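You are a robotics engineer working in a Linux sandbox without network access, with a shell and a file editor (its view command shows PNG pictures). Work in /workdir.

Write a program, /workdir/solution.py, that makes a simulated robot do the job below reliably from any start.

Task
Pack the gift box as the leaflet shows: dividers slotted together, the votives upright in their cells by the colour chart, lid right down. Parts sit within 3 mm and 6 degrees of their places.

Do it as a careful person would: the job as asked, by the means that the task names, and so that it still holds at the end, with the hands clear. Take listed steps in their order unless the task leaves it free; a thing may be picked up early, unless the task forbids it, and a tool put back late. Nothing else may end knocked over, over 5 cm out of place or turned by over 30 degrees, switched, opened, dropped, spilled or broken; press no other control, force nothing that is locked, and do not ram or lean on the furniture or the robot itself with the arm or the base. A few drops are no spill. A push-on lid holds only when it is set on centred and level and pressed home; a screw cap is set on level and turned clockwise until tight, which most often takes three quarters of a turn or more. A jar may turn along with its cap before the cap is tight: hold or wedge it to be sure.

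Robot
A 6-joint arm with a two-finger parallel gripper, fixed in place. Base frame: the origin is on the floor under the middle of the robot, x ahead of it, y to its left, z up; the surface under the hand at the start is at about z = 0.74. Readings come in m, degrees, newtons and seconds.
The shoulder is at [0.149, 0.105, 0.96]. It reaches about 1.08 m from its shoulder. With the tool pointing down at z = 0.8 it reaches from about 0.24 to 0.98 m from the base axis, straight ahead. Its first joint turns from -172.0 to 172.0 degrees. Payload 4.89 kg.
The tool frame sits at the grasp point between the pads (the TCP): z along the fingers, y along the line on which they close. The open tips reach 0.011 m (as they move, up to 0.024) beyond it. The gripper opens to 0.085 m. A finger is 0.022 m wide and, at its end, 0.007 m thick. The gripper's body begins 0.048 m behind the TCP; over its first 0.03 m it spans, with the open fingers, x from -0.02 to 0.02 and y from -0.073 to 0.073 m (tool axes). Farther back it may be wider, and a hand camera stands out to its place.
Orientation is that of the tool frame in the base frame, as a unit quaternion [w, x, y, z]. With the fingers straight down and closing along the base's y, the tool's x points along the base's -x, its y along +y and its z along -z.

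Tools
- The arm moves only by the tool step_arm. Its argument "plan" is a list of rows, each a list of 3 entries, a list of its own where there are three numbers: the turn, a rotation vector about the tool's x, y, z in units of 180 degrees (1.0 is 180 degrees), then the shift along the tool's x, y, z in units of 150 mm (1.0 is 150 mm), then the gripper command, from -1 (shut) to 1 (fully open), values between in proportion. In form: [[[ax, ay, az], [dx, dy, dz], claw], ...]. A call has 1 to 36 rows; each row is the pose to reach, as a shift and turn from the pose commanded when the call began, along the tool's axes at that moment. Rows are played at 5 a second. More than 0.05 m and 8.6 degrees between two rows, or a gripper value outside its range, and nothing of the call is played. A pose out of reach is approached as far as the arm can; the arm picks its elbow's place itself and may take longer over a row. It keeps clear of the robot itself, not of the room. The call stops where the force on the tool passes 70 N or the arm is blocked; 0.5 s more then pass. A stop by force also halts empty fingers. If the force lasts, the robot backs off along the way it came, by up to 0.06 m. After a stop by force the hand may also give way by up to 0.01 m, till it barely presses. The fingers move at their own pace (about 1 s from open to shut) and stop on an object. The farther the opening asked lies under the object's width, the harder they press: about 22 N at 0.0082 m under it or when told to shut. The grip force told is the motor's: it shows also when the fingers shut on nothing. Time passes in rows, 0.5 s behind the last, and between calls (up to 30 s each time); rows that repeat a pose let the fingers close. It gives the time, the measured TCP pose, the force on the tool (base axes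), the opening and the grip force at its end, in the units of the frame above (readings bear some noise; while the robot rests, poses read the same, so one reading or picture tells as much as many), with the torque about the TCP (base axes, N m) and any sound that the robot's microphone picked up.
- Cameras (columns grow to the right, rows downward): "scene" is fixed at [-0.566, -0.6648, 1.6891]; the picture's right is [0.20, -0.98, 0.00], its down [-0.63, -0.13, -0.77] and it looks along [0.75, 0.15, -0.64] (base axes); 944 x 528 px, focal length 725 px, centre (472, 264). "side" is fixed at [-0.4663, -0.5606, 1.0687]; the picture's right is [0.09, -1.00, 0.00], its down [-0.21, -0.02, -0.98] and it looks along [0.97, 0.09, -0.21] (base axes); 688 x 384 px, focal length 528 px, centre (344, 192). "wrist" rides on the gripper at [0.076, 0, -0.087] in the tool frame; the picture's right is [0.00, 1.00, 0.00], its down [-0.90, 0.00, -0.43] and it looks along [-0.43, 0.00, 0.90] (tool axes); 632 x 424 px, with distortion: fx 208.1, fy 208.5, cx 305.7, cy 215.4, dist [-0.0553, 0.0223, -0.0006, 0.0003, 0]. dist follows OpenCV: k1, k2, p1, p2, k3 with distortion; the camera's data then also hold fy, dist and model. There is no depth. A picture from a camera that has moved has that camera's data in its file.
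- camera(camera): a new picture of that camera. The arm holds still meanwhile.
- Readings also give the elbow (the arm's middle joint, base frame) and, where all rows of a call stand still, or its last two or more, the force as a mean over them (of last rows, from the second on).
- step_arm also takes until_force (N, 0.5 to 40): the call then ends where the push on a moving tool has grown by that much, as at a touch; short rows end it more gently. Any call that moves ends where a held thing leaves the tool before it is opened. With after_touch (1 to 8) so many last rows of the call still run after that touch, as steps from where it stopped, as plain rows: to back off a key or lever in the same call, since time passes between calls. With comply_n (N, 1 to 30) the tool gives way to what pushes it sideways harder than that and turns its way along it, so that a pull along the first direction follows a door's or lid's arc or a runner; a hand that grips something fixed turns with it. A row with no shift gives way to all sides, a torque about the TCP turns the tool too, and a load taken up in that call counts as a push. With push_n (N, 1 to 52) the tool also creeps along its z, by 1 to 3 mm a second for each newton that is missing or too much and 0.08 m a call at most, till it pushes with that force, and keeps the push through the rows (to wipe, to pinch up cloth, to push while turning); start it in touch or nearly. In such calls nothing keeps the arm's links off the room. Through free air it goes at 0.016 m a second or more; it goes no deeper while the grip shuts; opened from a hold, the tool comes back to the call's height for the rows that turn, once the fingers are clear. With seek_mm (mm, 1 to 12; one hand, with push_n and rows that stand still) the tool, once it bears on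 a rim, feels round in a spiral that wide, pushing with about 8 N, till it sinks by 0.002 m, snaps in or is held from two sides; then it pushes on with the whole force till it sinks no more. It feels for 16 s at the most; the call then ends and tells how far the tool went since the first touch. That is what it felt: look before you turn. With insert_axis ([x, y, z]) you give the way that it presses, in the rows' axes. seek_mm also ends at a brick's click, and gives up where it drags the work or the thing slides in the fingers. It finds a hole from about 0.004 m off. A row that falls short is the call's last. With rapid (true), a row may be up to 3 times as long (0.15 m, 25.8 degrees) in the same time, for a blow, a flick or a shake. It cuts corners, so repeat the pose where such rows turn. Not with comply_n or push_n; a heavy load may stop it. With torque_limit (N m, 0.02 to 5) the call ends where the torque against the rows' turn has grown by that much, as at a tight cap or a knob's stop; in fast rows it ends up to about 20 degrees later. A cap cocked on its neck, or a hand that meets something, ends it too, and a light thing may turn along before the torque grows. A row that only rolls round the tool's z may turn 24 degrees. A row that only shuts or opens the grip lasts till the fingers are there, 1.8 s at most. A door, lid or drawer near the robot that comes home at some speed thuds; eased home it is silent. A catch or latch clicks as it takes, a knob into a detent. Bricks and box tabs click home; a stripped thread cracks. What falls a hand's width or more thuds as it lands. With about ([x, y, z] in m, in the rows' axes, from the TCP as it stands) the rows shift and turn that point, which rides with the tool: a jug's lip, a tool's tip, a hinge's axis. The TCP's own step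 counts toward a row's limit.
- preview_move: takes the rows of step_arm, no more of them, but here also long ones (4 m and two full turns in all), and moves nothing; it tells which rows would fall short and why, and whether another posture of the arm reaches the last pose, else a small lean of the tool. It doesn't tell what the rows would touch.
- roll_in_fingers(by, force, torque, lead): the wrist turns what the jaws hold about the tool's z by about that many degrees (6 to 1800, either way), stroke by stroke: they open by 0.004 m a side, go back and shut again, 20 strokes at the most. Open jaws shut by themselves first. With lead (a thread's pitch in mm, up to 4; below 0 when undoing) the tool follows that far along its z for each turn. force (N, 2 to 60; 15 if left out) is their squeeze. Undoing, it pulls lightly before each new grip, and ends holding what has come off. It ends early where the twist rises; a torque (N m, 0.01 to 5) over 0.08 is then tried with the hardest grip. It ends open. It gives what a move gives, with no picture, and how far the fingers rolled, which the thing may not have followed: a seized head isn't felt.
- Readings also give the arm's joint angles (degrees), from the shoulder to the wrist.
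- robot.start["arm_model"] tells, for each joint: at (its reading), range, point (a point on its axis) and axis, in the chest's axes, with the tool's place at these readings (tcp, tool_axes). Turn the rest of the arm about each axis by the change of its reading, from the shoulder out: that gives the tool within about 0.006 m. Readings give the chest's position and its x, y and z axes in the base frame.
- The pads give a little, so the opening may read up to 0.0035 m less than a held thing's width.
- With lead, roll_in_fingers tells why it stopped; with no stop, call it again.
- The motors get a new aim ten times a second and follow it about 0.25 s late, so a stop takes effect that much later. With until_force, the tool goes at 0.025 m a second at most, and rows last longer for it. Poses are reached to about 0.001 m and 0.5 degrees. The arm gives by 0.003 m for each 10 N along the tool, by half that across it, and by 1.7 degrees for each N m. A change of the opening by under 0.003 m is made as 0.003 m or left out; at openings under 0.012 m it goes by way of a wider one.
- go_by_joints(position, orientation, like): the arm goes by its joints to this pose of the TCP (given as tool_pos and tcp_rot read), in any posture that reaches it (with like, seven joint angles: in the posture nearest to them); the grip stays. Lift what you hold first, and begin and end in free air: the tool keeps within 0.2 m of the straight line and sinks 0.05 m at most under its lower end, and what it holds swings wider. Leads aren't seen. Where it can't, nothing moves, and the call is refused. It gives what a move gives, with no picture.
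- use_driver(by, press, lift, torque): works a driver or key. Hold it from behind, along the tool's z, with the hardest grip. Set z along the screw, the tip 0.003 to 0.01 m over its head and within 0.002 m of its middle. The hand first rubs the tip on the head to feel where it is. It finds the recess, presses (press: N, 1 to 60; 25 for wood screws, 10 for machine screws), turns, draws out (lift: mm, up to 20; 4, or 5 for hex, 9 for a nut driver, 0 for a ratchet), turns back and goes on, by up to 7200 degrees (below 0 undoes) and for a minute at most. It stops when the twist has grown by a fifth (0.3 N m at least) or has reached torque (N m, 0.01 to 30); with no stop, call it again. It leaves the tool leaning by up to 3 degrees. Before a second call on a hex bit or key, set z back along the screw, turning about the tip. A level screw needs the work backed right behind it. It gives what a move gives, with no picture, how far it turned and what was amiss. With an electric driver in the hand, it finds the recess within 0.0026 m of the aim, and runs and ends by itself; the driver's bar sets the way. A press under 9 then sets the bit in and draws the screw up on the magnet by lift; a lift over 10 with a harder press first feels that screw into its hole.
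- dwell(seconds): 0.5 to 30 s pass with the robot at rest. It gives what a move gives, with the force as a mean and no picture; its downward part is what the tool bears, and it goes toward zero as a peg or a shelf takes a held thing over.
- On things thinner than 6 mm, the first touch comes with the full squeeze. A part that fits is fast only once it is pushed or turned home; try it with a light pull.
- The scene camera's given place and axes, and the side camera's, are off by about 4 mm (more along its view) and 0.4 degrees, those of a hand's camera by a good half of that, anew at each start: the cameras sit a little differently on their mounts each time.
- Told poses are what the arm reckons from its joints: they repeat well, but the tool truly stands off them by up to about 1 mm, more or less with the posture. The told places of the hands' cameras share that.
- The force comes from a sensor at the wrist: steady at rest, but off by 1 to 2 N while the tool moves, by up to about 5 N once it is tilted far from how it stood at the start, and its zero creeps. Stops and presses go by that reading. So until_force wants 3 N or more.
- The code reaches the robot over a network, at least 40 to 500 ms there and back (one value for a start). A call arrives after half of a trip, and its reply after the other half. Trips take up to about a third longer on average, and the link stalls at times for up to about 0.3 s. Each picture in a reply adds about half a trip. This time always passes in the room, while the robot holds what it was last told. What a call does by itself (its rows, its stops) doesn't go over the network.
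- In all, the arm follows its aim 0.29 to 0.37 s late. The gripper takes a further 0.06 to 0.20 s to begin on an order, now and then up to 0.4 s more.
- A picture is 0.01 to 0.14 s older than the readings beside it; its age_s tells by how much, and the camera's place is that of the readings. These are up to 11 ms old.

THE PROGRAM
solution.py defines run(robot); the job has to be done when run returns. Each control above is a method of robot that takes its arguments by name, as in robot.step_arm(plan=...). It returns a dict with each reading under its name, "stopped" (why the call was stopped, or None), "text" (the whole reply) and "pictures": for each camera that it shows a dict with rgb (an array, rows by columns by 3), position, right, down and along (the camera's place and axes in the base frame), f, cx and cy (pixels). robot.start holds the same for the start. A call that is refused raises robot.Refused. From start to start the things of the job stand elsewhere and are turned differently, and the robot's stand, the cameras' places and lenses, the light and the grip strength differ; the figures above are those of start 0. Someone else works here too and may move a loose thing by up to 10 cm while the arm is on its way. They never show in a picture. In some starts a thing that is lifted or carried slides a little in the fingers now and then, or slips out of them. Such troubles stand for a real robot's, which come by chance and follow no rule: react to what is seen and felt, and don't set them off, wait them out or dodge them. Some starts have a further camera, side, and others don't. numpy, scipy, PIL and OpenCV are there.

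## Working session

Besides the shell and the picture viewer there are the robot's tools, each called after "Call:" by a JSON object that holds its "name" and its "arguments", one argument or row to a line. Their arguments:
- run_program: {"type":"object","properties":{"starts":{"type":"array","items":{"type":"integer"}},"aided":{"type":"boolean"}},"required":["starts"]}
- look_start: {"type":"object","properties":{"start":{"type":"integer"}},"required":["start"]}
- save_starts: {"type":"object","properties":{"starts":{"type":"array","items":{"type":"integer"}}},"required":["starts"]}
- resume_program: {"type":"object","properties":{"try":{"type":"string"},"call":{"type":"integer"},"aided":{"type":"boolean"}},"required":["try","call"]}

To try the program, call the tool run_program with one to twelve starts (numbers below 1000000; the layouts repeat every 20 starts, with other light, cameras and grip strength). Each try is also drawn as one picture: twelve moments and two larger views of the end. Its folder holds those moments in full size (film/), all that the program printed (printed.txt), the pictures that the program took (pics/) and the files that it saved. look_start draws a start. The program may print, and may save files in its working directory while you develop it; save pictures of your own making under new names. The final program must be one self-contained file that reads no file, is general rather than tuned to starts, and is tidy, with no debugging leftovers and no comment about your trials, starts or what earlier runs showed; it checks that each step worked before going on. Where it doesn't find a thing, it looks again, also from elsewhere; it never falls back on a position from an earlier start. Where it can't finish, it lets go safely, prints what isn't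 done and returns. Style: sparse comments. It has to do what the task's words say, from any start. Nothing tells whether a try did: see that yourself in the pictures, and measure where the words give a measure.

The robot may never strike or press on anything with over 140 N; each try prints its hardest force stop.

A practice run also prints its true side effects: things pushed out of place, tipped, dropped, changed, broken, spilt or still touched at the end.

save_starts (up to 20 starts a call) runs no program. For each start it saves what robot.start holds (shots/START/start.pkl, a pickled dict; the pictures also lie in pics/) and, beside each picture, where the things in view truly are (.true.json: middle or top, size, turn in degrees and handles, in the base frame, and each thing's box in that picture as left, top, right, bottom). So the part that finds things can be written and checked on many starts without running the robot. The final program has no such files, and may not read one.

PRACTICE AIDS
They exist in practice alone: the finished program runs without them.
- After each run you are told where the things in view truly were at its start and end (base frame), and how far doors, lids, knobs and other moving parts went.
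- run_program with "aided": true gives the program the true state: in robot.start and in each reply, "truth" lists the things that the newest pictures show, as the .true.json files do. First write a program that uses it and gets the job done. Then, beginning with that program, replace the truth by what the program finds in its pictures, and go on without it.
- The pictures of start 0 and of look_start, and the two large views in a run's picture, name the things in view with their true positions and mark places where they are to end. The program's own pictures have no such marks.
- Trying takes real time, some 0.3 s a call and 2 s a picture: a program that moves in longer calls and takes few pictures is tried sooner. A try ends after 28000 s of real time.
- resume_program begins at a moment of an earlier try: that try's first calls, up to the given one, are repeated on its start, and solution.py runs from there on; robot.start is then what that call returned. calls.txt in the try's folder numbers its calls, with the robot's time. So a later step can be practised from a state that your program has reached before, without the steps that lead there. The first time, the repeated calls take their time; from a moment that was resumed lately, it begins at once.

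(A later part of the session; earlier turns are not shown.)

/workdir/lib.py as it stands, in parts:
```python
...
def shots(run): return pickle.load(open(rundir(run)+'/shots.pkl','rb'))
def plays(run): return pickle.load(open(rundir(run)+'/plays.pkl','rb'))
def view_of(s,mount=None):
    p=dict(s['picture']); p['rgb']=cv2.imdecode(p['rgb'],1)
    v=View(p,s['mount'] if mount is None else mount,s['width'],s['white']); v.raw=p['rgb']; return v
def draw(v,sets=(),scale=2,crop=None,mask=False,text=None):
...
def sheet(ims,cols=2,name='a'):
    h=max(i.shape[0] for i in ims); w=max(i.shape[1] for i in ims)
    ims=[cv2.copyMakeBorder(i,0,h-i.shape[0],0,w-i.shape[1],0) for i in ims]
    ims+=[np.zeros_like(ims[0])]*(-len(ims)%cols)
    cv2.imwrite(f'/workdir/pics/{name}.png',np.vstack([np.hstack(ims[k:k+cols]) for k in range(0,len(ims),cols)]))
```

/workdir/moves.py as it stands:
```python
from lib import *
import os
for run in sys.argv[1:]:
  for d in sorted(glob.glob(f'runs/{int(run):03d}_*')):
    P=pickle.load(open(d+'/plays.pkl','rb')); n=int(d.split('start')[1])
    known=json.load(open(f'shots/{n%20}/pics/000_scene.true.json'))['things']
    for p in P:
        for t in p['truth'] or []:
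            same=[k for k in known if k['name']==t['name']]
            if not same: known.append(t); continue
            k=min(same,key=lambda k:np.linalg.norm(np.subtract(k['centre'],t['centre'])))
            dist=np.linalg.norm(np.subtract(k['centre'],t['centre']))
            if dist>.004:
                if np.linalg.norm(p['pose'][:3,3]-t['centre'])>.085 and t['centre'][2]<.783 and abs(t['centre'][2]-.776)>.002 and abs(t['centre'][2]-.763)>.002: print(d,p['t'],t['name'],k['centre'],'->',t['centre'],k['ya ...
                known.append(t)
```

Call:
{"name": "run_program", "arguments": {
  "starts": [2,12,13,14,15,16,17,18,19],
  "aided": true
}}

```text
start 2: the program ran to its end; ended at 150 s after 99 calls; force stops 0; side effects: none; picture: runs/010_start2/film.png
truly, at the start (base frame, m): gift box middle [0.518, -0.307, 0.76], turned -137.0 degrees; card divider middle [0.643, -0.144, 0.767], turned -147.0 degrees; card divider middle [0.665, -0.177, 0.767], turned -147.0 degrees; card divider middle [0.687, -0.211, 0.767], turned -147.0 degrees; card divider middle [0.709, -0.244, 0.767], turned -147.0 degrees; votive middle [0.398, -0.21, 0.768], turned 24.0 degrees; votive middle [0.399, -0.438, 0.768], turned 43.0 degrees; votive middle [0.472, -0.499, 0.768], turned 42.0 degrees; votive middle [0.331, -0.317, 0.768], turned -162.0 degrees; votive middle [0.308, -0.483, 0.768], turned 38.0 degrees; votive middle [0.352, -0.55, 0.768], turned -42.0 degrees; votive middle [0.189, -0.421, 0.768], turned -96.0 degrees; votive middle [0.258, -0.588, 0.768], turned -155.0 degrees; votive middle [0.378, -0.621, 0.768], turned 123.0 degrees; gift lid middle [0.856, -0.055, 0.782], turned -86.0 degrees; divider rack middle [0.676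, -0.194, 0.751], turned -147.0 degrees
truly, at the end (base frame, m): gift box middle [0.518, -0.306, 0.76], turned -137.0 degrees; card divider middle [0.502, -0.289, 0.763], turned -137.0 degrees; card divider middle [0.534, -0.324, 0.763], turned -137.0 degrees; card divider middle [0.535, -0.29, 0.763], turned 132.0 degrees; card divider middle [0.5, -0.322, 0.763], turned 133.0 degrees; votive middle [0.515, -0.373, 0.776], turned -27.0 degrees; votive middle [0.401, -0.515, 0.768], turned 47.0 degrees; votive middle [0.472, -0.499, 0.768], turned 42.0 degrees; votive middle [0.331, -0.317, 0.768], turned -162.0 degrees; votive middle [0.308, -0.483, 0.768], turned 38.0 degrees; votive middle [0.352, -0.55, 0.768], turned -42.0 degrees; votive middle [0.189, -0.421, 0.768], turned -96.0 degrees; votive middle [0.258, -0.588, 0.768], turned -155.0 degrees; votive middle [0.378, -0.621, 0.768], turned 123.0 degrees; gift lid middle [0.856, -0.055, 0.782], turned -86.0 degrees; colour chart middle [0.471, -0.667, 0.809], turned -131.0 degrees
Not done: missed the grip

start 12: the program ran to its end; ended at 347 s after 227 calls; force stops 0; side effects: none; picture: runs/010_start12/film.png
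truly, at the start (base frame, m): gift box middle [0.416, -0.362, 0.76], turned 139.0 degrees; card divider middle [0.48, -0.169, 0.767], turned -129.0 degrees; card divider middle [0.511, -0.194, 0.767], turned -129.0 degrees; card divider middle [0.542, -0.219, 0.767], turned -129.0 degrees; card divider middle [0.573, -0.245, 0.767], turned -129.0 degrees; votive middle [0.234, -0.438, 0.768], turned 86.0 degrees; votive middle [0.358, -0.499, 0.768], turned 134.0 degrees; votive middle [0.357, -0.594, 0.768], turned 18.0 degrees; votive middle [0.201, -0.349, 0.768], turned -26.0 degrees; votive middle [0.149, -0.481, 0.768], turned 24.0 degrees; votive middle [0.291, -0.54, 0.768], turned 32.0 degrees; votive middle [0.034, -0.614, 0.768], turned -20.0 degrees; votive middle [0.201, -0.529, 0.768], turned 16.0 degrees; votive middle [0.285, -0.709, 0.768], turned -148.0 degrees; gift lid middle [0.769, -0.1, 0.782], turned -95.0 degrees; colour chart middle [0.37, -0.778, 0.809], turned -130.0 degrees
truly, at the end (base frame, m): gift box middle [0.417, -0.362, 0.76], turned 139.0 degrees; card divider middle [0.399, -0.347, 0.763], turned 49.0 degrees; card divider middle [0.435, -0.378, 0.763], turned 49.0 degrees; card divider middle [0.401, -0.38, 0.763], turned 139.0 degrees; card divider middle [0.433, -0.344, 0.763], turned 139.0 degrees; votive middle [0.417, -0.362, 0.776], turned 78.0 degrees; votive middle [0.422, -0.429, 0.776], turned 116.0 degrees; votive middle [0.412, -0.294, 0.776], turned 6.0 degrees; votive middle [0.484, -0.358, 0.776], turned -37.0 degrees; votive middle [0.381, -0.331, 0.776], turned 26.0 degrees; votive middle [0.386, -0.397, 0.776], turned 23.0 degrees; votive middle [0.35, -0.368, 0.776], turned -5.0 degrees; votive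 middle [0.453, -0.394, 0.776], turned 14.0 degrees; votive middle [0.448, -0.327, 0.776], turned -150.0 degrees; gift lid middle [0.417, -0.363, 0.79], turned -131.0 degrees; divider rack middle [0.527, -0.207, 0.751], turned -129.0 degrees

start 13: the program ran to its end; ended at 294 s after 193 calls; force stops 0; side effects: none; picture: runs/010_start13/film.png
truly, at the start (base frame, m): gift box middle [0.506, -0.323, 0.76], turned -130.0 degrees; card divider middle [0.541, -0.09, 0.767], turned -127.0 degrees; card divider middle [0.574, -0.113, 0.767], turned -127.0 degrees; card divider middle [0.606, -0.137, 0.767], turned -127.0 degrees; card divider middle [0.638, -0.161, 0.767], turned -127.0 degrees; votive middle [0.289, -0.312, 0.768], turned -142.0 degrees; votive middle [0.35, -0.411, 0.768], turned -57.0 degrees; votive middle [0.42, -0.451, 0.768], turned -28.0 degrees; votive middle [0.261, -0.45, 0.768], turned 41.0 degrees; votive middle [0.354, -0.499, 0.768], turned 122.0 degrees; votive middle [0.472, -0.611, 0.768], turned -178.0 degrees; votive middle [0.224, -0.518, 0.768], turned -139.0 degrees; votive middle [0.225, -0.676, 0.768], turned -145.0 degrees; votive middle [0.351, -0.623, 0.768], turned -134.0 degrees; gift lid middle [0.883, -0.037, 0.782], turned -77.0 degrees
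truly, at the end (base frame, m): gift box middle [0.506, -0.322, 0.76], turned -130.0 degrees; card divider middle [0.525, -0.337, 0.763], turned 50.0 degrees; card divider middle [0.488, -0.307, 0.763], turned 50.0 degrees; card divider middle [0.491, -0.341, 0.763], turned 141.0 degrees; card divider middle [0.521, -0.303, 0.763], turned 140.0 degrees; votive middle [0.5, -0.256, 0.776], turned -74.0 degrees; votive middle [0.507, -0.322, 0.776], turned -76.0 degrees; votive middle [0.513, -0.389, 0.776], turned -51.0 degrees; votive middle [0.476, -0.359, 0.776], turned 31.0 degrees; votive middle [0.574, -0.316, 0.776], turned 107.0 degrees; votive middle [0.47, -0.292, 0.776], turned 165.0 degrees; votive middle [0.152, -0.509, 0.768], turned -135.0 degrees; votive middle [0.225, -0.676, 0.768], turned -145.0 degrees; votive middle [0.544, -0.352, 0.776], turned -143.0 degrees; gift lid middle [0.883, -0.037, 0.782], turned -77.0 degrees
Not done: missed the grip

start 14: the program ran to its end; ended at 147 s after 87 calls; force stops 0; side effects: none; picture: runs/010_start14/film.png
truly, at the start (base frame, m): gift box middle [0.361, -0.398, 0.76], turned 72.0 degrees; card divider middle [0.489, -0.224, 0.767], turned -106.0 degrees; card divider middle [0.527, -0.236, 0.767], turned -106.0 degrees; card divider middle [0.566, -0.247, 0.767], turned -106.0 degrees; card divider middle [0.604, -0.258, 0.767], turned -106.0 degrees; votive middle [0.168, -0.424, 0.768], turned 56.0 degrees; votive middle [0.225, -0.488, 0.768], turned 29.0 degrees; votive middle [0.298, -0.637, 0.768], turned -129.0 degrees; votive middle [0.093, -0.545, 0.768], turned 21.0 degrees; votive middle [0.286, -0.543, 0.768], turned 137.0 degrees; votive middle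 [0.216, -0.577, 0.768], turned 65.0 degrees; votive middle [0.089, -0.676, 0.768], turned -96.0 degrees; votive middle [0.161, -0.656, 0.768], turned -53.0 degrees; votive middle [0.192, -0.746, 0.768], turned -73.0 degrees; gift lid middle [0.756, -0.073, 0.782], turned -167.0 degrees
truly, at the end (base frame, m): gift box middle [0.376, -0.452, 0.76], turned 76.0 degrees; card divider middle [0.342, -0.408, 0.77], turned -86.0 degrees; card divider middle [0.397, -0.414, 0.771], turned -110.0 degrees; card divider middle [0.347, -0.403, 0.779], turned -21.0 degrees; card divider middle [0.339, -0.431, 0.789], turned -20.0 degrees; votive middle [0.168, -0.424, 0.768], turned 56.0 degrees; votive middle [0.223, -0.489, 0.768], turned 29.0 degrees; votive middle [0.298, -0.637, 0.768], turned -129.0 degrees; votive middle [0.093, -0.545, 0.768], turned 21.0 degrees; votive middle [0.286, -0.543, 0.768], turned 137.0 degrees; votive middle [0.216, -0.577, 0.768], turned 65.0 degrees; votive middle [0.089, -0.676, 0.768], turned -96.0 degrees; votive middle [0.161, -0.656, 0.768], turned -53.0 degrees; votive middle [0.192, -0.746, 0.768], turned -73.0 degrees; gift lid middle [0.756, -0.073, 0.782], turned -167.0 degrees; colour chart middle [0.304, -0.826, 0.809], turned -120.0 degrees
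Not done: touched something

start 15: the program ran to its end; ended at 210 s after 141 calls; force stops 0; side effects: none; picture: runs/010_start15/film.png
truly, at the start (base frame, m): gift box middle [0.54, -0.31, 0.76], turned 138.0 degrees; card divider middle [0.637, -0.11, 0.767], turned -154.0 degrees; card divider middle [0.654, -0.146, 0.767], turned -154.0 degrees; card divider middle [0.672, -0.182, 0.767], turned -154.0 degrees; card divider middle [0.69, -0.218, 0.767], turned -154.0 degrees; votive middle [0.42, -0.412, 0.768], turned -72.0 degrees; votive middle [0.458, -0.485, 0.768], turned -42.0 degrees; votive middle [0.516, -0.62, 0.768], turned 55.0 degrees; votive middle [0.318, -0.397, 0.768], turned 44.0 degrees; votive middle [0.284, -0.489, 0.768], turned 97.0 degrees; votive middle [0.427, -0.546, 0.768], turned 16.0 degrees; votive middle [0.216, -0.451, 0.768], turned 159.0 degrees; votive middle [0.291, -0.603, 0.768], turned 157.0 degrees; votive middle [0.365, -0.642, 0.768], turned -97.0 degrees; gift lid middle [0.832, 0.014, 0.782], turned 167.0 degrees; divider rack middle [0.663, -0.164, 0.751], turned -154.0 degrees
truly, at the end (base frame, m): gift box middle [0.539, -0.311, 0.76], turned 137.0 degrees; card divider middle [0.521, -0.294, 0.763], turned -133.0 degrees; card divider middle [0.556, -0.327, 0.763], turned -133.0 degrees; card divider middle [0.555, -0.293, 0.763], turned 137.0 degrees; card divider middle [0.523, -0.328, 0.763], turned 137.0 degrees; votive middle [0.541, -0.379, 0.776], turned -100.0 degrees; votive middle [0.539, -0.311, 0.776], turned 22.0 degrees; votive middle [0.536, -0.243, 0.776], turned 123.0 degrees; votive middle [0.607, -0.308, 0.776], turned 112.0 degrees; votive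 middle [0.284, -0.489, 0.768], turned 97.0 degrees; votive middle [0.455, -0.624, 0.768], turned 18.0 degrees; votive middle [0.216, -0.451, 0.768], turned 159.0 degrees; votive middle [0.291, -0.603, 0.768], turned 157.0 degrees; votive middle [0.365, -0.642, 0.768], turned -97.0 degrees; gift lid middle [0.832, 0.014, 0.782], turned 167.0 degrees; colour chart middle [0.488, -0.779, 0.809], turned -167.0 degrees
Not done: missed the grip

start 16: the program ran to its end; ended at 358 s after 225 calls; force stops 0; side effects: none; picture: runs/010_start16/film.png
truly, at the start (base frame, m): gift box middle [0.49, -0.306, 0.76], turned -141.0 degrees; card divider middle [0.544, -0.095, 0.767], turned -136.0 degrees; card divider middle [0.572, -0.124, 0.767], turned -136.0 degrees; card divider middle [0.6, -0.153, 0.767], turned -136.0 degrees; card divider middle [0.628, -0.181, 0.767], turned -136.0 degrees; votive middle [0.259, -0.385, 0.768], turned -12.0 degrees; votive middle [0.314, -0.447, 0.768], turned -16.0 degrees; votive middle [0.438, -0.445, 0.768], turned 54.0 degrees; votive middle [0.224, -0.549, 0.768], turned -127.0 degrees; votive middle [0.316, -0.552, 0.768], turned -87.0 degrees; votive middle [0.402, -0.574, 0.768], turned -60.0 degrees; votive middle [0.19, -0.413, 0.768], turned -150.0 degrees; votive middle [0.254, -0.602, 0.768], turned 49.0 degrees; votive middle [0.203, -0.673, 0.768], turned 165.0 degrees; gift lid middle [0.803, -0.017, 0.782], turned -99.0 degrees
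truly, at the end (base frame, m): gift box middle [0.491, -0.307, 0.76], turned -140.0 degrees; card divider middle [0.476, -0.289, 0.763], turned -140.0 degrees; card divider middle [0.507, -0.326, 0.763], turned -140.0 degrees; card divider middle [0.51, -0.292, 0.763], turned 130.0 degrees; card divider middle [0.473, -0.323, 0.763], turned 130.0 degrees; votive middle [0.497, -0.24, 0.776], turned 53.0 degrees; votive middle [0.491, -0.308, 0.776], turned 48.0 degrees; votive middle [0.485, -0.374, 0.776], turned 139.0 degrees; votive middle [0.46, -0.271, 0.776], turned -49.0 degrees; votive middle [0.454, -0.338, 0.776], turned -17.0 degrees; votive middle [0.559, -0.315, 0.776], turned 5.0 degrees; votive middle [0.521, -0.344, 0.776], turned -75.0 degrees; votive middle [0.528, -0.277, 0.776], turned 126.0 degrees; votive middle [0.424, -0.301, 0.776], turned -112.0 degrees; gift lid middle [0.492, -0.307, 0.79], turned -141.0 degrees; divider rack middle [0.586, -0.139, 0.751], turned -136.0 degrees

start 17: the program ran to its end; ended at 394 s after 221 calls; force stops 0; side effects: none; picture: runs/010_start17/film.png
truly, at the start (base frame, m): gift box middle [0.533, -0.327, 0.76], turned 42.0 degrees; card divider middle [0.663, -0.113, 0.767], turned -153.0 degrees; card divider middle [0.682, -0.149, 0.767], turned -153.0 degrees; card divider middle [0.7, -0.184, 0.767], turned -153.0 degrees; card divider middle [0.719, -0.22, 0.767], turned -153.0 degrees; votive middle [0.339, -0.369, 0.768], turned -101.0 degrees; votive middle [0.448, -0.424, 0.768], turned 74.0 degrees; votive middle [0.586, -0.461, 0.768], turned -50.0 degrees; votive middle [0.284, -0.454, 0.768], turned 73.0 degrees; votive middle [0.393, -0.471, 0.768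], turned 145.0 degrees; votive middle [0.464, -0.536, 0.768], turned -3.0 degrees; votive middle [0.215, -0.543, 0.768], turned -75.0 degrees; votive middle [0.297, -0.642, 0.768], turned -171.0 degrees; votive middle [0.402, -0.573, 0.768], turned -7.0 degrees; gift lid middle [0.908, -0.027, 0.782], turned -67.0 degrees
truly, at the end (base frame, m): gift box middle [0.533, -0.327, 0.76], turned 42.0 degrees; card divider middle [0.517, -0.309, 0.763], turned -138.0 degrees; card divider middle [0.549, -0.345, 0.763], turned -138.0 degrees; card divider middle [0.516, -0.343, 0.763], turned 131.0 degrees; card divider middle [0.551, -0.311, 0.763], turned 131.0 degrees; votive middle [0.537, -0.26, 0.776], turned -40.0 degrees; votive middle [0.529, -0.395, 0.776], turned 68.0 degrees; votive middle [0.533, -0.328, 0.776], turned -1.0 degrees; votive middle [0.502, -0.292, 0.776], turned 142.0 degrees; votive middle [0.601, -0.332, 0.776], turned -153.0 degrees; votive middle [0.498, -0.359, 0.776], turned 87.0 degrees; votive middle [0.569, -0.296, 0.776], turned 5.0 degrees; votive middle [0.467, -0.323, 0.776], turned -95.0 degrees; votive middle [0.565, -0.363, 0.776], turned 55.0 degrees; gift lid middle [0.535, -0.328, 0.79], turned -138.0 degrees; divider rack middle [0.691, -0.166, 0.751], turned -153.0 degrees

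start 18: the program ran to its end; ended at 323 s after 218 calls; force stops 0; side effects: none; picture: runs/010_start18/film.png
truly, at the start (base frame, m): gift box middle [0.592, -0.454, 0.76], turned -130.0 degrees; card divider middle [0.647, -0.208, 0.767], turned -135.0 degrees; card divider middle [0.675, -0.236, 0.767], turned -135.0 degrees; card divider middle [0.704, -0.265, 0.767], turned -135.0 degrees; card divider middle [0.732, -0.293, 0.767], turned -135.0 degrees; votive middle [0.377, -0.469, 0.768], turned -149.0 degrees; votive middle [0.441, -0.588, 0.768], turned -146.0 degrees; votive middle [0.484, -0.53, 0.768], turned 141.0 degrees; votive middle [0.302, -0.423, 0.768], turned 60.0 degrees; votive middle [0.317, -0.585, 0.768], turned -44.0 degrees; votive middle [0.491, -0.629, 0.768], turned -54.0 degrees; votive middle [0.192, -0.556, 0.768], turned 160.0 degrees; votive middle [0.248, -0.615, 0.768], turned 15.0 degrees; votive middle [0.298, -0.767, 0.768], turned -128.0 degrees; gift lid middle [0.936, -0.187, 0.782], turned -65.0 degrees
truly, at the end (base frame, m): gift box middle [0.588, -0.455, 0.76], turned -130.0 degrees; card divider middle [0.57, -0.44, 0.776], turned 50.0 degrees; card divider middle [0.606, -0.471, 0.763], turned 50.0 degrees; card divider middle [0.604, -0.436, 0.782], turned 140.0 degrees; card divider middle [0.574, -0.473, 0.785], turned 139.0 degrees; votive middle [0.583, -0.389, 0.776], turned -163.0 degrees; votive middle [0.587, -0.454, 0.776], turned -164.0 degrees; votive middle [0.593, -0.522, 0.776], turned 151.0 degrees; votive middle [0.557, -0.49, 0.776], turned 38.0 degrees; votive middle [0.552, -0.424, 0.776], turned -36.0 degrees; votive middle [0.655, -0.45, 0.776],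 turned -75.0 degrees; votive middle [0.62, -0.419, 0.776], turned 157.0 degrees; votive middle [0.624, -0.485, 0.776], turned 16.0 degrees; votive middle [0.521, -0.461, 0.776], turned -130.0 degrees; gift lid middle [0.909, -0.216, 0.782], turned -74.0 degrees; divider rack middle [0.689, -0.25, 0.751], turned -136.0 degrees
Not done: the arm was stopped on its way

start 19: the program ran to its end; ended at 254 s after 166 calls; force stops 0; side effects: none; picture: runs/010_start19/film.png
truly, at the start (base frame, m): gift box middle [0.451, -0.384, 0.76], turned 137.0 degrees; card divider middle [0.487, -0.119, 0.767], turned -130.0 degrees; card divider middle [0.517, -0.145, 0.767], turned -130.0 degrees; card divider middle [0.548, -0.171, 0.767], turned -130.0 degrees; card divider middle [0.579, -0.196, 0.767], turned -130.0 degrees; votive middle [0.287, -0.442, 0.768], turned 37.0 degrees; votive middle [0.518, -0.525, 0.768], turned 40.0 degrees; votive middle [0.36, -0.531, 0.768], turned 99.0 degrees; votive middle [0.231, -0.47, 0.768], turned 53.0 degrees; votive middle [0.172, -0.514, 0.768], turned -10.0 degrees; votive middle [0.282, -0.582, 0.768], turned 73.0 degrees; votive middle [0.072, -0.531, 0.768], turned -32.0 degrees; votive middle [0.308, -0.679, 0.768], turned 64.0 degrees; votive middle [0.263, -0.745, 0.768], turned 90.0 degrees; gift lid middle [0.861, -0.112, 0.782], turned 154.0 degrees; divider rack middle [0.533, -0.158, 0.751], turned -130.0 degrees
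truly, at the end (base frame, m): gift box middle [0.45, -0.386, 0.76], turned 137.0 degrees; card divider middle [0.433, -0.37, 0.763], turned 47.0 degrees; card divider middle [0.468, -0.403, 0.763], turned 47.0 degrees; card divider middle [0.548, -0.17, 0.767], turned -130.0 degrees; card divider middle [0.434, -0.404, 0.763], turned 137.0 degrees; votive middle [0.45, -0.386, 0.776], turned 51.0 degrees; votive middle [0.453, -0.454, 0.776], turned 13.0 degrees; votive middle [0.448, -0.319, 0.776], turned 82.0 degrees; votive middle [0.518, -0.384, 0.776], turned 59.0 degrees; votive middle [0.182, -0.566, 0.768], turned -4.0 degrees; votive middle [0.417, -0.421, 0.776], turned 64.0 degrees; votive middle [0.072, -0.531, 0.768], turned -32.0 degrees; votive middle [0.308, -0.679, 0.768], turned 64.0 degrees; votive middle [0.263, -0.745, 0.768], turned 90.0 degrees; gift lid middle [0.861, -0.112, 0.782], turned 154.0 degrees; colour chart middle [0.433, -0.823, 0.809], turned -125.0 degrees
Not done: missed the grip
```

```bash
cd /workdir && python3 slides.py 10 2>&1 | cut -c1-170; python3 moves.py 10 2>&1 | cut -c1-220 | head -50
```

```text
runs/010_start12 12 grips
    3:votive t=155.6 d=[-0.  0.  7.] tilt 0 dyaw 23 w=0.0384
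    10:votive t=289.6 d=[-2.  1.  7.] tilt 3 dyaw 0 w=0.0388
    10:votive t=293.7 d=[ 1. -0.  0.] tilt 0 dyaw 1 w=0.0388
runs/010_start13 12 grips
runs/010_start14 4 grips
    1:card d t=54.9 d=[-0.  0. -2.] tilt 4 dyaw 0 w=0.0024
    1:card d t=58.7 d=[-0. -0.  0.] tilt 6 dyaw -0 w=0.0024
    2:card d t=79.4 d=[-1.  0. -1.] tilt 3 dyaw 0 w=0.0024
    2:card d t=83.3 d=[ 1.  0. -1.] tilt 5 dyaw 0 w=0.0024
    3:card d t=105.6 d=[ 0. -1. -1.] tilt 4 dyaw -1 w=0.0024
    3:card d t=109.4 d=[-1.  0. -1.] tilt 7 dyaw -0 w=0.0024
    4:card d t=134.1 d=[ 0. -0. -1.] tilt 2 dyaw -1 w=0.0024
runs/010_start15 8 grips
    4:votive t=136.6 d=[2. 0. 7.] tilt 0 dyaw 168 w=0.0381
runs/010_start16 13 grips
    4:votive t=152.3 d=[ 1. -1.  7.] tilt 0 dyaw -36 w=0.0379
runs/010_start17 13 grips
    4:votive t=161.4 d=[-2.  0.  6.] tilt 0 dyaw -18 w=0.0382
    6:votive t=208.7 d=[ 0. -0. -0.] tilt 0 dyaw 3 w=0.0378
    10:votive t=302.3 d=[ 0. -0. -0.] tilt 0 dyaw -4 w=0.0378
runs/010_start18 14 grips
    2:card d t=81.8 d=[ 0.  0. -1.] tilt 9 dyaw -0 w=0.0026
    4:card d t=129.5 d=[ 1.  0. -1.] tilt 2 dyaw 0 w=0.0026
    6:votive t=166.7 d=[ 1.  0. -4.] tilt 0 dyaw -1 w=0.0378
    7:votive t=184.9 d=[ 1.  0. -4.] tilt 1 dyaw 3 w=0.0381
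    9:votive t=222.9 d=[ 0. -1.  8.] tilt 2 dyaw -3 w=0.0384
    14:gift l t=322.8 d=[-39.  84.  73.] tilt 0 dyaw 10 w=0.0
    ! 322.8 stopped in row 7: the held thing left the tool; the commanded pose is now the measured one
runs/010_start19 10 grips
    2:card d t=82.5 d=[-1.  1. -0.] tilt 2 dyaw 0 w=0.0024
    4:card d t=135.3 d=[ 1.  0. 25.] tilt 0 dyaw -1 w=0.0
    4:gift b t=139.3 d=[ -1. -23.  19.] tilt 0 dyaw 0 w=0.0
    4:gift b t=142.4 d=[ -0.   0. -46.] tilt 0 dyaw 0 w=0.0
    4:gift b t=144.1 d=[-0.  0. -6.] tilt 0 dyaw 0 w=0.0
    ! 135.3 stopped in row 5: the held thing left the tool; the commanded pose is now the measured one
runs/010_start2 5 grips
    4:votive t=138.8 d=[-0.  0.  8.] tilt 1 dyaw -113 w=0.0384
runs/010_start13 288.4 votive [0.224, -0.518, 0.768] -> [0.152, -0.509, 0.768] -139.0 -135.0 0 hand [ 0.2245 -0.5186  0.845 ]
runs/010_start14 24.8 gift box [0.361, -0.398, 0.76] -> [0.377, -0.453, 0.76] 72.0 76.0 0 hand [ 0.3605 -0.4004  0.84  ]
runs/010_start14 65.5 card divider [0.382, -0.41, 0.785] -> [0.398, -0.414, 0.771] -109.0 -110.0 92 hand [ 0.4943 -0.2375  0.844 ]
runs/010_start14 143.3 card divider [0.342, -0.408, 0.77] -> [0.347, -0.403, 0.779] -86.0 -21.0 90 hand [ 0.2251 -0.5003  0.8425]
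runs/010_start15 204.0 votive [0.516, -0.62, 0.768] -> [0.455, -0.624, 0.768] 55.0 18.0 0 hand [ 0.424  -0.5462  0.8446]
runs/010_start18 322.8 gift lid [0.936, -0.187, 0.782] -> [0.909, -0.216, 0.782] -65.0 -74.0 0 hand [ 0.8311 -0.2679  0.9015]
runs/010_start19 247.7 votive [0.172, -0.514, 0.768] -> [0.182, -0.566, 0.768] -10.0 -4.0 0 hand [ 0.172  -0.5132  0.8444]
runs/010_start2 144.3 votive [0.352, -0.55, 0.768] -> [0.401, -0.515, 0.768] -42.0 47.0 0 hand [ 0.3971 -0.4383  0.8446]
```

```bash
cd /workdir && grep -v 'shot\|route' runs/010_start18/log.txt | sed -n '/^card/,/^votive/p' | cut -c1-210 | sed -n '1,62p'; echo; grep -v 'shot' runs/010_start18/log.txt | tail -8 | cut -c1-220; grep -n 'left the tool' -B4 runs/010_start19/log.txt | cut -c1-220
```

```text
card 0.99 (0.6750,-0.2361,0.7525) yaw 44.42 tilt 0.0 #9 [truth-est [-0.   0.1 -0.5] yaw 0.6 tilt 0]
   play 4 {} 36.7 (0.6745,-0.2361,0.8167) yaw -135.48 tilt 179.9 miss [-0.5 -0.   0.2] 0.15 [0.4, 0.7, 0.3] 0.0285 
   play 6 {'until_force': 4.0} 39.0 (0.6749,-0.2366,0.7862) yaw -135.59 tilt 179.9 miss [-0.1 -0.5 -0.3] 0.11 [0.6, 0.7, 0.3] 0.0285 
   play 2 {} 40.9 (0.6749,-0.2365,0.7864) yaw -135.59 tilt 179.5 miss [-0.1 -0.2  0. ] 0.56 [0.6, 0.7, 0.5] 0.0026 
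  grip 0.0026 18.7
   play 5 {} 42.9 (0.6748,-0.2364,0.8111) yaw -135.48 tilt 179.5 miss [-0.1 -0.  -0.3] 0.38 [-0.2, 0.7, 0.2] 0.0026 
   play 13 {} 46.3 (0.6407,-0.3564,0.8464) yaw 134.46 tilt 179.6 miss [-0.3 -0.   0.4] 0.16 [0.7, 0.8, 0.7] 0.0026 
   play 13 {} 49.6 (0.6087,-0.4692,0.8235) yaw 49.69 tilt 179.8 miss [-0.4 -0.1 -0.2] 0.26 [0.8, 0.4, 0.7] 0.0026 
  box 1.0 shift [-0.1  0.2 -0.1] -0.04 #12 [truth-est [ 1.2 -0.1 -0.1] yaw 0.1 tilt 0]
  held 0.91 [-0.2  0.  -0. ] #12 [truth-est [ 0.7 -0.3 -0.5] yaw 0.3 tilt 0]
   play 8 {'until_force': 6} 52.7 (0.6087,-0.4699,0.7819) yaw 49.80 tilt 179.7 miss [-0.3 -1.   4.3] 0.2 [0.0, 0.6, 1.4] 0.0026 stopped in row 8: the force on the tool changed by as much as was aske
  touched [-0.3 -1.   0.3] [0.0, 0.6, 1.4]
   play 5 {'push_n': 6, 'insert_axis': [-0.005312541879271683, 0.0019441983082274386, 0.9999839983678329]} 54.5 (0.6087,-0.4700,0.7819) yaw 49.80 tilt 179.7 miss [ 0.  -0.1  0. ] 0.0 [-0.5, 1.5, 5.1] 0.0026 
   pressed 0.0 [-0.5, 1.5, 5.1]
  seated [-0.3 -1.1  0.3] [-0.5, 1.5, 5.1]
   play 2 {} 56.2 (0.6087,-0.4700,0.7819) yaw 49.80 tilt 179.7 miss [0. 0. 0.] 0.0 [0.1, 0.6, 0.4] 0.016 
   play 4 {} 57.8 (0.6088,-0.4689,0.8295) yaw 49.80 tilt 179.7 miss [-0.2  0.  -2.1] 0.2 [0.5, 0.3, -0.1] 0.016 
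  box 1.0 shift [-0.7  0.7  0.1] -0.25 #13 [truth-est [ 0.9 -0.8 -0.2] yaw 0.4 tilt 0]
  placed #13 [truth-est [ 0.8 -1.4  0.2] yaw 0.4 tilt 0]
   play 13 {} 61.4 (0.6292,-0.3272,0.8395) yaw 144.47 tilt 179.8 miss [-0.2  0.1 -1.8] 0.33 [0.2, -0.3, -0.2] 0.0282 
   play 12 {} 64.5 (0.6464,-0.2075,0.8474) yaw -135.33 tilt 179.7 miss [-0.2  0.4  0.6] 0.31 [0.2, -0.6, 0.2] 0.0282 
card 1.0 (0.6468,-0.2077,0.7528) yaw 44.36 tilt 0.0 #14 [truth-est [ 0.2 -0.3 -0.8] yaw 0.6 tilt 0]
   play 4 {} 66.2 (0.6466,-0.2076,0.8165) yaw -135.33 tilt 179.7 miss [-0.2  0.1 -0.3] 0.4 [0.3, 0.5, 0.9] 0.0282 
   play 6 {'until_force': 4.0} 68.5 (0.6466,-0.2082,0.7868) yaw -135.84 tilt 179.8 miss [-0.2 -0.5  0. ] 0.26 [0.1, 0.4, 0.8] 0.0282 
   play 2 {} 70.5 (0.6466,-0.2081,0.7869) yaw -135.80 tilt 179.7 miss [-0.1 -0.2  0.1] 0.33 [0.7, 1.0, 0.5] 0.0026 
  grip 0.0026 19.1
   play 5 {} 72.4 (0.6464,-0.2080,0.8120) yaw -135.80 tilt 179.7 miss [-0.3 -0.   0.2] 0.22 [0.6, 0.4, 0.1] 0.0026 
   play 13 {} 75.8 (0.6089,-0.3264,0.8463) yaw 134.35 tilt 179.8 miss [ 0.8 -0.   0.2] 0.32 [0.3, 1.0, 0.1] 0.0026 
   play 13 {} 79.3 (0.5713,-0.4373,0.8239) yaw 49.18 tilt 179.8 miss [-0.7  0.2  0. ] 0.37 [0.3, 0.9, 0.8] 0.0026 
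  box 1.0 shift [-0.3 -0.4 -0. ] -0.03 #17 [truth-est [ 1.2 -0.4 -0.2] yaw 0.4 tilt 0]
  held 0.95 [-0.1  0.   0. ] #17 [truth-est [ 0.3 -0.8 -0.9] yaw -0.3 tilt 0]
   play 8 {'until_force': 6} 81.8 (0.5722,-0.4379,0.7986) yaw 49.29 tilt 179.7 miss [ 0.5 -0.  20.8] 0.41 [0.4, 0.0, 0.1] 0.0026 stopped in row 5: the force on the tool changed by as much as was aske
  touched [ 0.5 -0.  16.8] [0.4, 0.0, 0.1]
   play 5 {'push_n': 6, 'insert_axis': [0.005453023908720339, 0.0025015522221522356, 0.9999820032214235]} 83.5 (0.5719,-0.4380,0.7981) yaw 49.29 tilt 179.7 miss [-0.3 -0.1 -0.5] 0.16 [-0.9, 1.3, 4.2] 0.0026 
   pressed -0.5 [-0.9, 1.3, 4.2]
  seated [ 0.2 -0.1 16.3] [-0.9, 1.3, 4.2]
   play 2 {} 85.2 (0.5720,-0.4380,0.7960) yaw 49.29 tilt 179.9 miss [ 0.1  0.  -2.1] 0.16 [0.6, 0.0, 0.8] 0.016 
   play 4 {} 86.8 (0.5712,-0.4382,0.8312) yaw 49.29 tilt 179.9 miss [-0.5 -0.3 -0.6] 0.24 [0.2, 0.3, 0.1] 0.016 
  box 0.97 shift [-0.3  0.2 -0.1] -0.21 #18 [truth-est [ 0.6 -0.6 -0.1] yaw 0.6 tilt 0]
  placed #18 [truth-est [ 0.6 -0.1 16.3] yaw -0.4 tilt 9]
   play 13 {} 90.4 (0.6576,-0.3581,0.8413) yaw 144.47 tilt 179.6 miss [-0.6  0.9 -0.1] 0.39 [0.8, -0.1, 0.2] 0.0282 
   play 12 {} 93.5 (0.7309,-0.2923,0.8470) yaw -135.69 tilt 179.8 miss [-0.2  0.1  0.1] 0.18 [0.6, 0.1, 0.5] 0.0282 
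card 1.0 (0.7308,-0.2934,0.7528) yaw 44.32 tilt 0.0 #19 [truth-est [ 1.2  0.4 -0.8] yaw 0.7 tilt 180]
   play 4 {} 95.2 (0.7309,-0.2936,0.8169) yaw -135.69 tilt 179.8 miss [ 0.1 -0.2  0.1] 0.16 [0.0, 0.6, 0.2] 0.0282 
   play 6 {'until_force': 4.0} 97.5 (0.7309,-0.2928,0.7870) yaw -135.69 tilt 179.8 miss [0.1 0.6 0.2] 0.16 [0.3, 0.1, 0.7] 0.0282 
   play 2 {} 99.5 (0.7310,-0.2929,0.7871) yaw -135.59 tilt 179.9 miss [0.2 0.2 0.2] 0.13 [0.7, -0.3, 0.9] 0.0026 
  grip 0.0026 18.5
   play 5 {} 101.4 (0.7307,-0.2927,0.8119) yaw -135.69 tilt 179.9 miss [-0.2  0.4 -0.1] 0.07 [0.7, 0.6, 0.4] 0.0026 
   play 15 {} 105.2 (0.5738,-0.4724,0.8231) yaw 139.76 tilt 179.7 miss [-0.5 -0.9 -0.8] 0.46 [0.2, 1.0, 0.3] 0.0026 
  box 0.97 shift [-0.6 -0.6  0.1] 0.07 #22 [truth-est [ 0.2 -0.1 -0.2] yaw 0.5 tilt 0]
  held 1.0 [-0.3 -0.   0. ] #22 [truth-est [ 1.2 -0.4 -0.8] yaw 0.3 tilt 180]
   play 8 {'until_force': 6} 106.9 (0.5738,-0.4721,0.8120) yaw 139.50 tilt 179.7 miss [ 0.1 -0.  34.1] 0.32 [0.8, 0.2, 1.2] 0.0026 stopped in row 4: the force on the tool changed by as much as was aske
  touched [ 0.1 -0.  30.1] [0.8, 0.2, 1.2]
   play 5 {'push_n': 6, 'insert_axis': [0.0004922141131392152, -0.00444593398128186, 0.9999899956481068]} 108.7 (0.5739,-0.4722,0.8119) yaw 139.29 tilt 179.9 miss [ 0.1 -0.1 -0.1] 0.27 [0.4, 1.0, 4.7] 0.0026 
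   pressed -0.1 [0.4, 1.0, 4.7]
  seated [ 0.2 -0.1 30. ] [0.4, 1.0, 4.7]
   play 2 {} 110.4 (0.5739,-0.4722,0.8119) yaw 139.29 tilt 179.9 miss [0. 0. 0.] 0.0 [0.2, 0.6, 0.9] 0.016 
   play 4 {} 112.0 (0.5742,-0.4711,0.8298) yaw 139.29 tilt 179.9 miss [ 0.5  1.  -2.1] 0.27 [0.5, 1.6, -0.1] 0.016 
  box 0.97 shift [-0.9 -0.8  0.1] 0.14 #23 [truth-est [ 1.1 -0.2 -0.3] yaw 0.4 tilt 0]
  placed #23 [truth-est [ 1.5  0.9 26.1] yaw -0.6 tilt 176]
   play 14 {} 115.8 (0.7026,-0.2642,0.8450) yaw -135.48 tilt 179.9 miss [-0.1  0.7 -1.4] 0.18 [0.5, 0.6, 0.5] 0.0282 
card 1.0 (0.7028,-0.2644,0.7524) yaw 44.19 tilt 0.0 #24 [truth-est [ 0.2 -0.6 -0.4] yaw -0.2 tilt 180]

   play 16 {} 314.5 (0.9339,-0.1870,0.8889) yaw 168.86 tilt 180.0 miss [-0.1  1.   0.3] 0.24 [-0.4, 0.3, 1.1] 0.0512 
lid 0 0.79 0.96 (0.9361,-0.1870,0.7408) yaw 25.09 tilt 0.0 #74 [truth-est [-0.1 -0.  -0.8] yaw -0.1 tilt 0]
   play 4 {} 316.3 (0.9359,-0.1876,0.8595) yaw 168.75 tilt 179.9 miss [-0.2 -0.6  0.1] 0.17 [-0.2, 0.8, 0.3] 0.0512 
   play 6 {'until_force': 4.0} 318.6 (0.9359,-0.1875,0.8295) yaw 168.18 tilt 179.8 miss [-0.2 -0.5  0.1] 0.47 [-0.4, 0.5, 0.7] 0.0512 
   play 2 {} 320.5 (0.9358,-0.1876,0.8295) yaw 168.18 tilt 179.8 miss [-0.2 -0.4  0.1] 0.26 [-0.1, 0.5, 0.7] 0.0256 
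  grip 0.0256 23.5
   route 0.016 [0]
   play 16 {} 322.8 (0.8311,-0.2679,0.9015) yaw 148.79 tilt 179.6 miss [244.  186.8  -1. ] 45.96 [0.4, 1.1, -0.3] 0.0 stopped in row 7: the held thing left the tool; the commanded pose is 
145-   shot 25
146-   play 2 {} 133.4 (0.5471,-0.1703,0.7865) yaw -129.33 tilt 179.6 miss [-0.2 -0.1 -0. ] 0.24 [-0.2, 0.2, 1.0] 0.0024 
147-  grip 0.0024 22.0
148-   shot 26
149:   play 5 {} 135.3 (0.5475,-0.1700,0.8116) yaw -129.33 tilt 179.6 miss [0.3 0.2 0.1] 0.16 [0.2, -0.1, -0.3] 0.0 stopped in row 5: the held thing left the tool; the commanded pose is 
```

```bash
cd /workdir && cat > t14.py <<'EOF'
from lib import *
S=shots('10.18')
ims=[draw(view_of(S[i]),scale=3,crop=(190,60,430,330),text=f'#{i}') for i in (17,18)]
sheet(ims,2)
P=plays('10.18')
for p in P:
    if 45<p['t']<136:
        l=p['text'].splitlines()
        print(p['t'],[x for x in l if x.startswith(('contact','torque','mean'))], round(p['pose'][2,3],4))
EOF
python3 t14.py | cut -c1-150
```

```text
46.3 ['contact_force: [0.7, 0.8, 0.7]', 'torque: [-0.1, 0.12, -0.02]'] 0.8464
49.6 ['contact_force: [0.8, 0.4, 0.7]', 'torque: [-0.06, 0.13, 0.01]'] 0.8235
52.7 ['contact_force: [0.0, 0.6, 1.4]', 'torque: [-0.11, 0.03, 0.02]'] 0.7819
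54.5 ['contact_force: [-0.5, 1.5, 5.1]', 'mean force: [-0.62, 1.38, 4.77]', 'torque: [-0.11, 0.06, 0.02]'] 0.7819
56.2 ['contact_force: [0.1, 0.6, 0.4]', 'mean force: [-0.08, 0.6, 0.51]', 'torque: [-0.09, 0.04, 0.02]'] 0.7819
57.8 ['contact_force: [0.5, 0.3, -0.1]', 'torque: [-0.05, 0.07, -0.01]'] 0.8295
61.4 ['contact_force: [0.2, -0.3, -0.2]', 'torque: [0.06, 0.01, -0.01]'] 0.8395
64.5 ['contact_force: [0.2, -0.6, 0.2]', 'torque: [0.1, 0.03, -0.01]'] 0.8474
66.2 ['contact_force: [0.3, 0.5, 0.9]', 'torque: [-0.06, 0.06, 0.01]'] 0.8165
68.5 ['contact_force: [0.1, 0.4, 0.8]', 'torque: [-0.05, 0.0, 0.02]'] 0.7868
70.5 ['contact_force: [0.7, 1.0, 0.5]', 'mean force: [0.36, 0.78, 0.36]', 'torque: [-0.13, 0.1, 0.01]'] 0.7869
72.4 ['contact_force: [0.6, 0.4, 0.1]', 'torque: [-0.06, 0.09, -0.01]'] 0.812
75.8 ['contact_force: [0.3, 1.0, 0.1]', 'torque: [-0.14, 0.07, 0.0]'] 0.8463
79.3 ['contact_force: [0.3, 0.9, 0.8]', 'torque: [-0.12, 0.05, 0.01]'] 0.8239
81.8 ['contact_force: [0.4, 0.0, 0.1]', 'torque: [0.08, 0.02, 0.02]'] 0.7986
83.5 ['contact_force: [-0.9, 1.3, 4.2]', 'mean force: [-0.59, 1.25, 5.0]', 'torque: [-0.01, 0.0, 0.03]'] 0.7981
85.2 ['contact_force: [0.6, 0.0, 0.8]', 'mean force: [0.33, 0.27, 1.7]', 'torque: [-0.01, 0.1, 0.0]'] 0.796
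86.8 ['contact_force: [0.2, 0.3, 0.1]', 'torque: [-0.04, 0.04, -0.03]'] 0.8312
90.4 ['contact_force: [0.8, -0.1, 0.2]', 'torque: [0.0, 0.11, -0.01]'] 0.8413
93.5 ['contact_force: [0.6, 0.1, 0.5]', 'torque: [-0.02, 0.08, -0.01]'] 0.847
95.2 ['contact_force: [0.0, 0.6, 0.2]', 'torque: [-0.11, 0.01, 0.0]'] 0.8169
97.5 ['contact_force: [0.3, 0.1, 0.7]', 'torque: [0.01, 0.03, 0.01]'] 0.787
99.5 ['contact_force: [0.7, -0.3, 0.9]', 'mean force: [0.65, -0.3, 0.98]', 'torque: [-0.02, 0.01, 0.05]'] 0.7871
101.4 ['contact_force: [0.7, 0.6, 0.4]', 'torque: [-0.09, 0.1, -0.02]'] 0.8119
105.2 ['contact_force: [0.2, 1.0, 0.3]', 'torque: [-0.15, 0.02, 0.0]'] 0.8231
106.9 ['contact_force: [0.8, 0.2, 1.2]', 'torque: [-0.11, 0.06, -0.07]'] 0.812
108.7 ['contact_force: [0.4, 1.0, 4.7]', 'mean force: [0.06, 1.03, 4.74]', 'torque: [-0.03, 0.17, -0.07]'] 0.8119
110.4 ['contact_force: [0.2, 0.6, 0.9]', 'mean force: [0.41, 0.49, 0.72]', 'torque: [-0.07, 0.05, 0.01]'] 0.8119
112.0 ['contact_force: [0.5, 1.6, -0.1]', 'torque: [-0.23, 0.08, -0.02]'] 0.8298
115.8 ['contact_force: [0.5, 0.6, 0.5]', 'torque: [-0.09, 0.06, -0.01]'] 0.845
117.5 ['contact_force: [-0.1, 0.3, 0.9]', 'torque: [-0.04, -0.01, 0.01]'] 0.8164
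119.8 ['contact_force: [0.2, 0.6, 0.8]', 'torque: [-0.09, 0.04, 0.01]'] 0.7865
121.8 ['contact_force: [0.0, 0.2, 1.2]', 'mean force: [0.03, 0.3, 0.86]', 'torque: [-0.05, -0.04, 0.04]'] 0.7867
123.7 ['contact_force: [0.0, 1.0, 0.0]', 'torque: [-0.14, 0.01, -0.01]'] 0.8111
127.5 ['contact_force: [0.0, 0.7, 0.7]', 'torque: [-0.08, 0.0, 0.01]'] 0.8235
129.5 ['contact_force: [-0.4, 0.2, 0.2]', 'torque: [-0.08, -0.01, 0.02]'] 0.8077
131.2 ['contact_force: [0.4, 0.8, 5.6]', 'mean force: [0.28, 0.95, 4.38]', 'torque: [0.11, 0.11, 0.03]'] 0.8057
133.0 ['contact_force: [-0.3, 0.7, 6.4]', 'mean force: [0.19, 0.88, 5.48]', 'torque: [0.12, 0.16, 0.03]'] 0.8052
134.8 ['contact_force: [0.1, -0.2, 0.9]', 'mean force: [-0.03, -0.12, 0.85]', 'torque: [0.02, 0.02, 0.01]'] 0.8052
```

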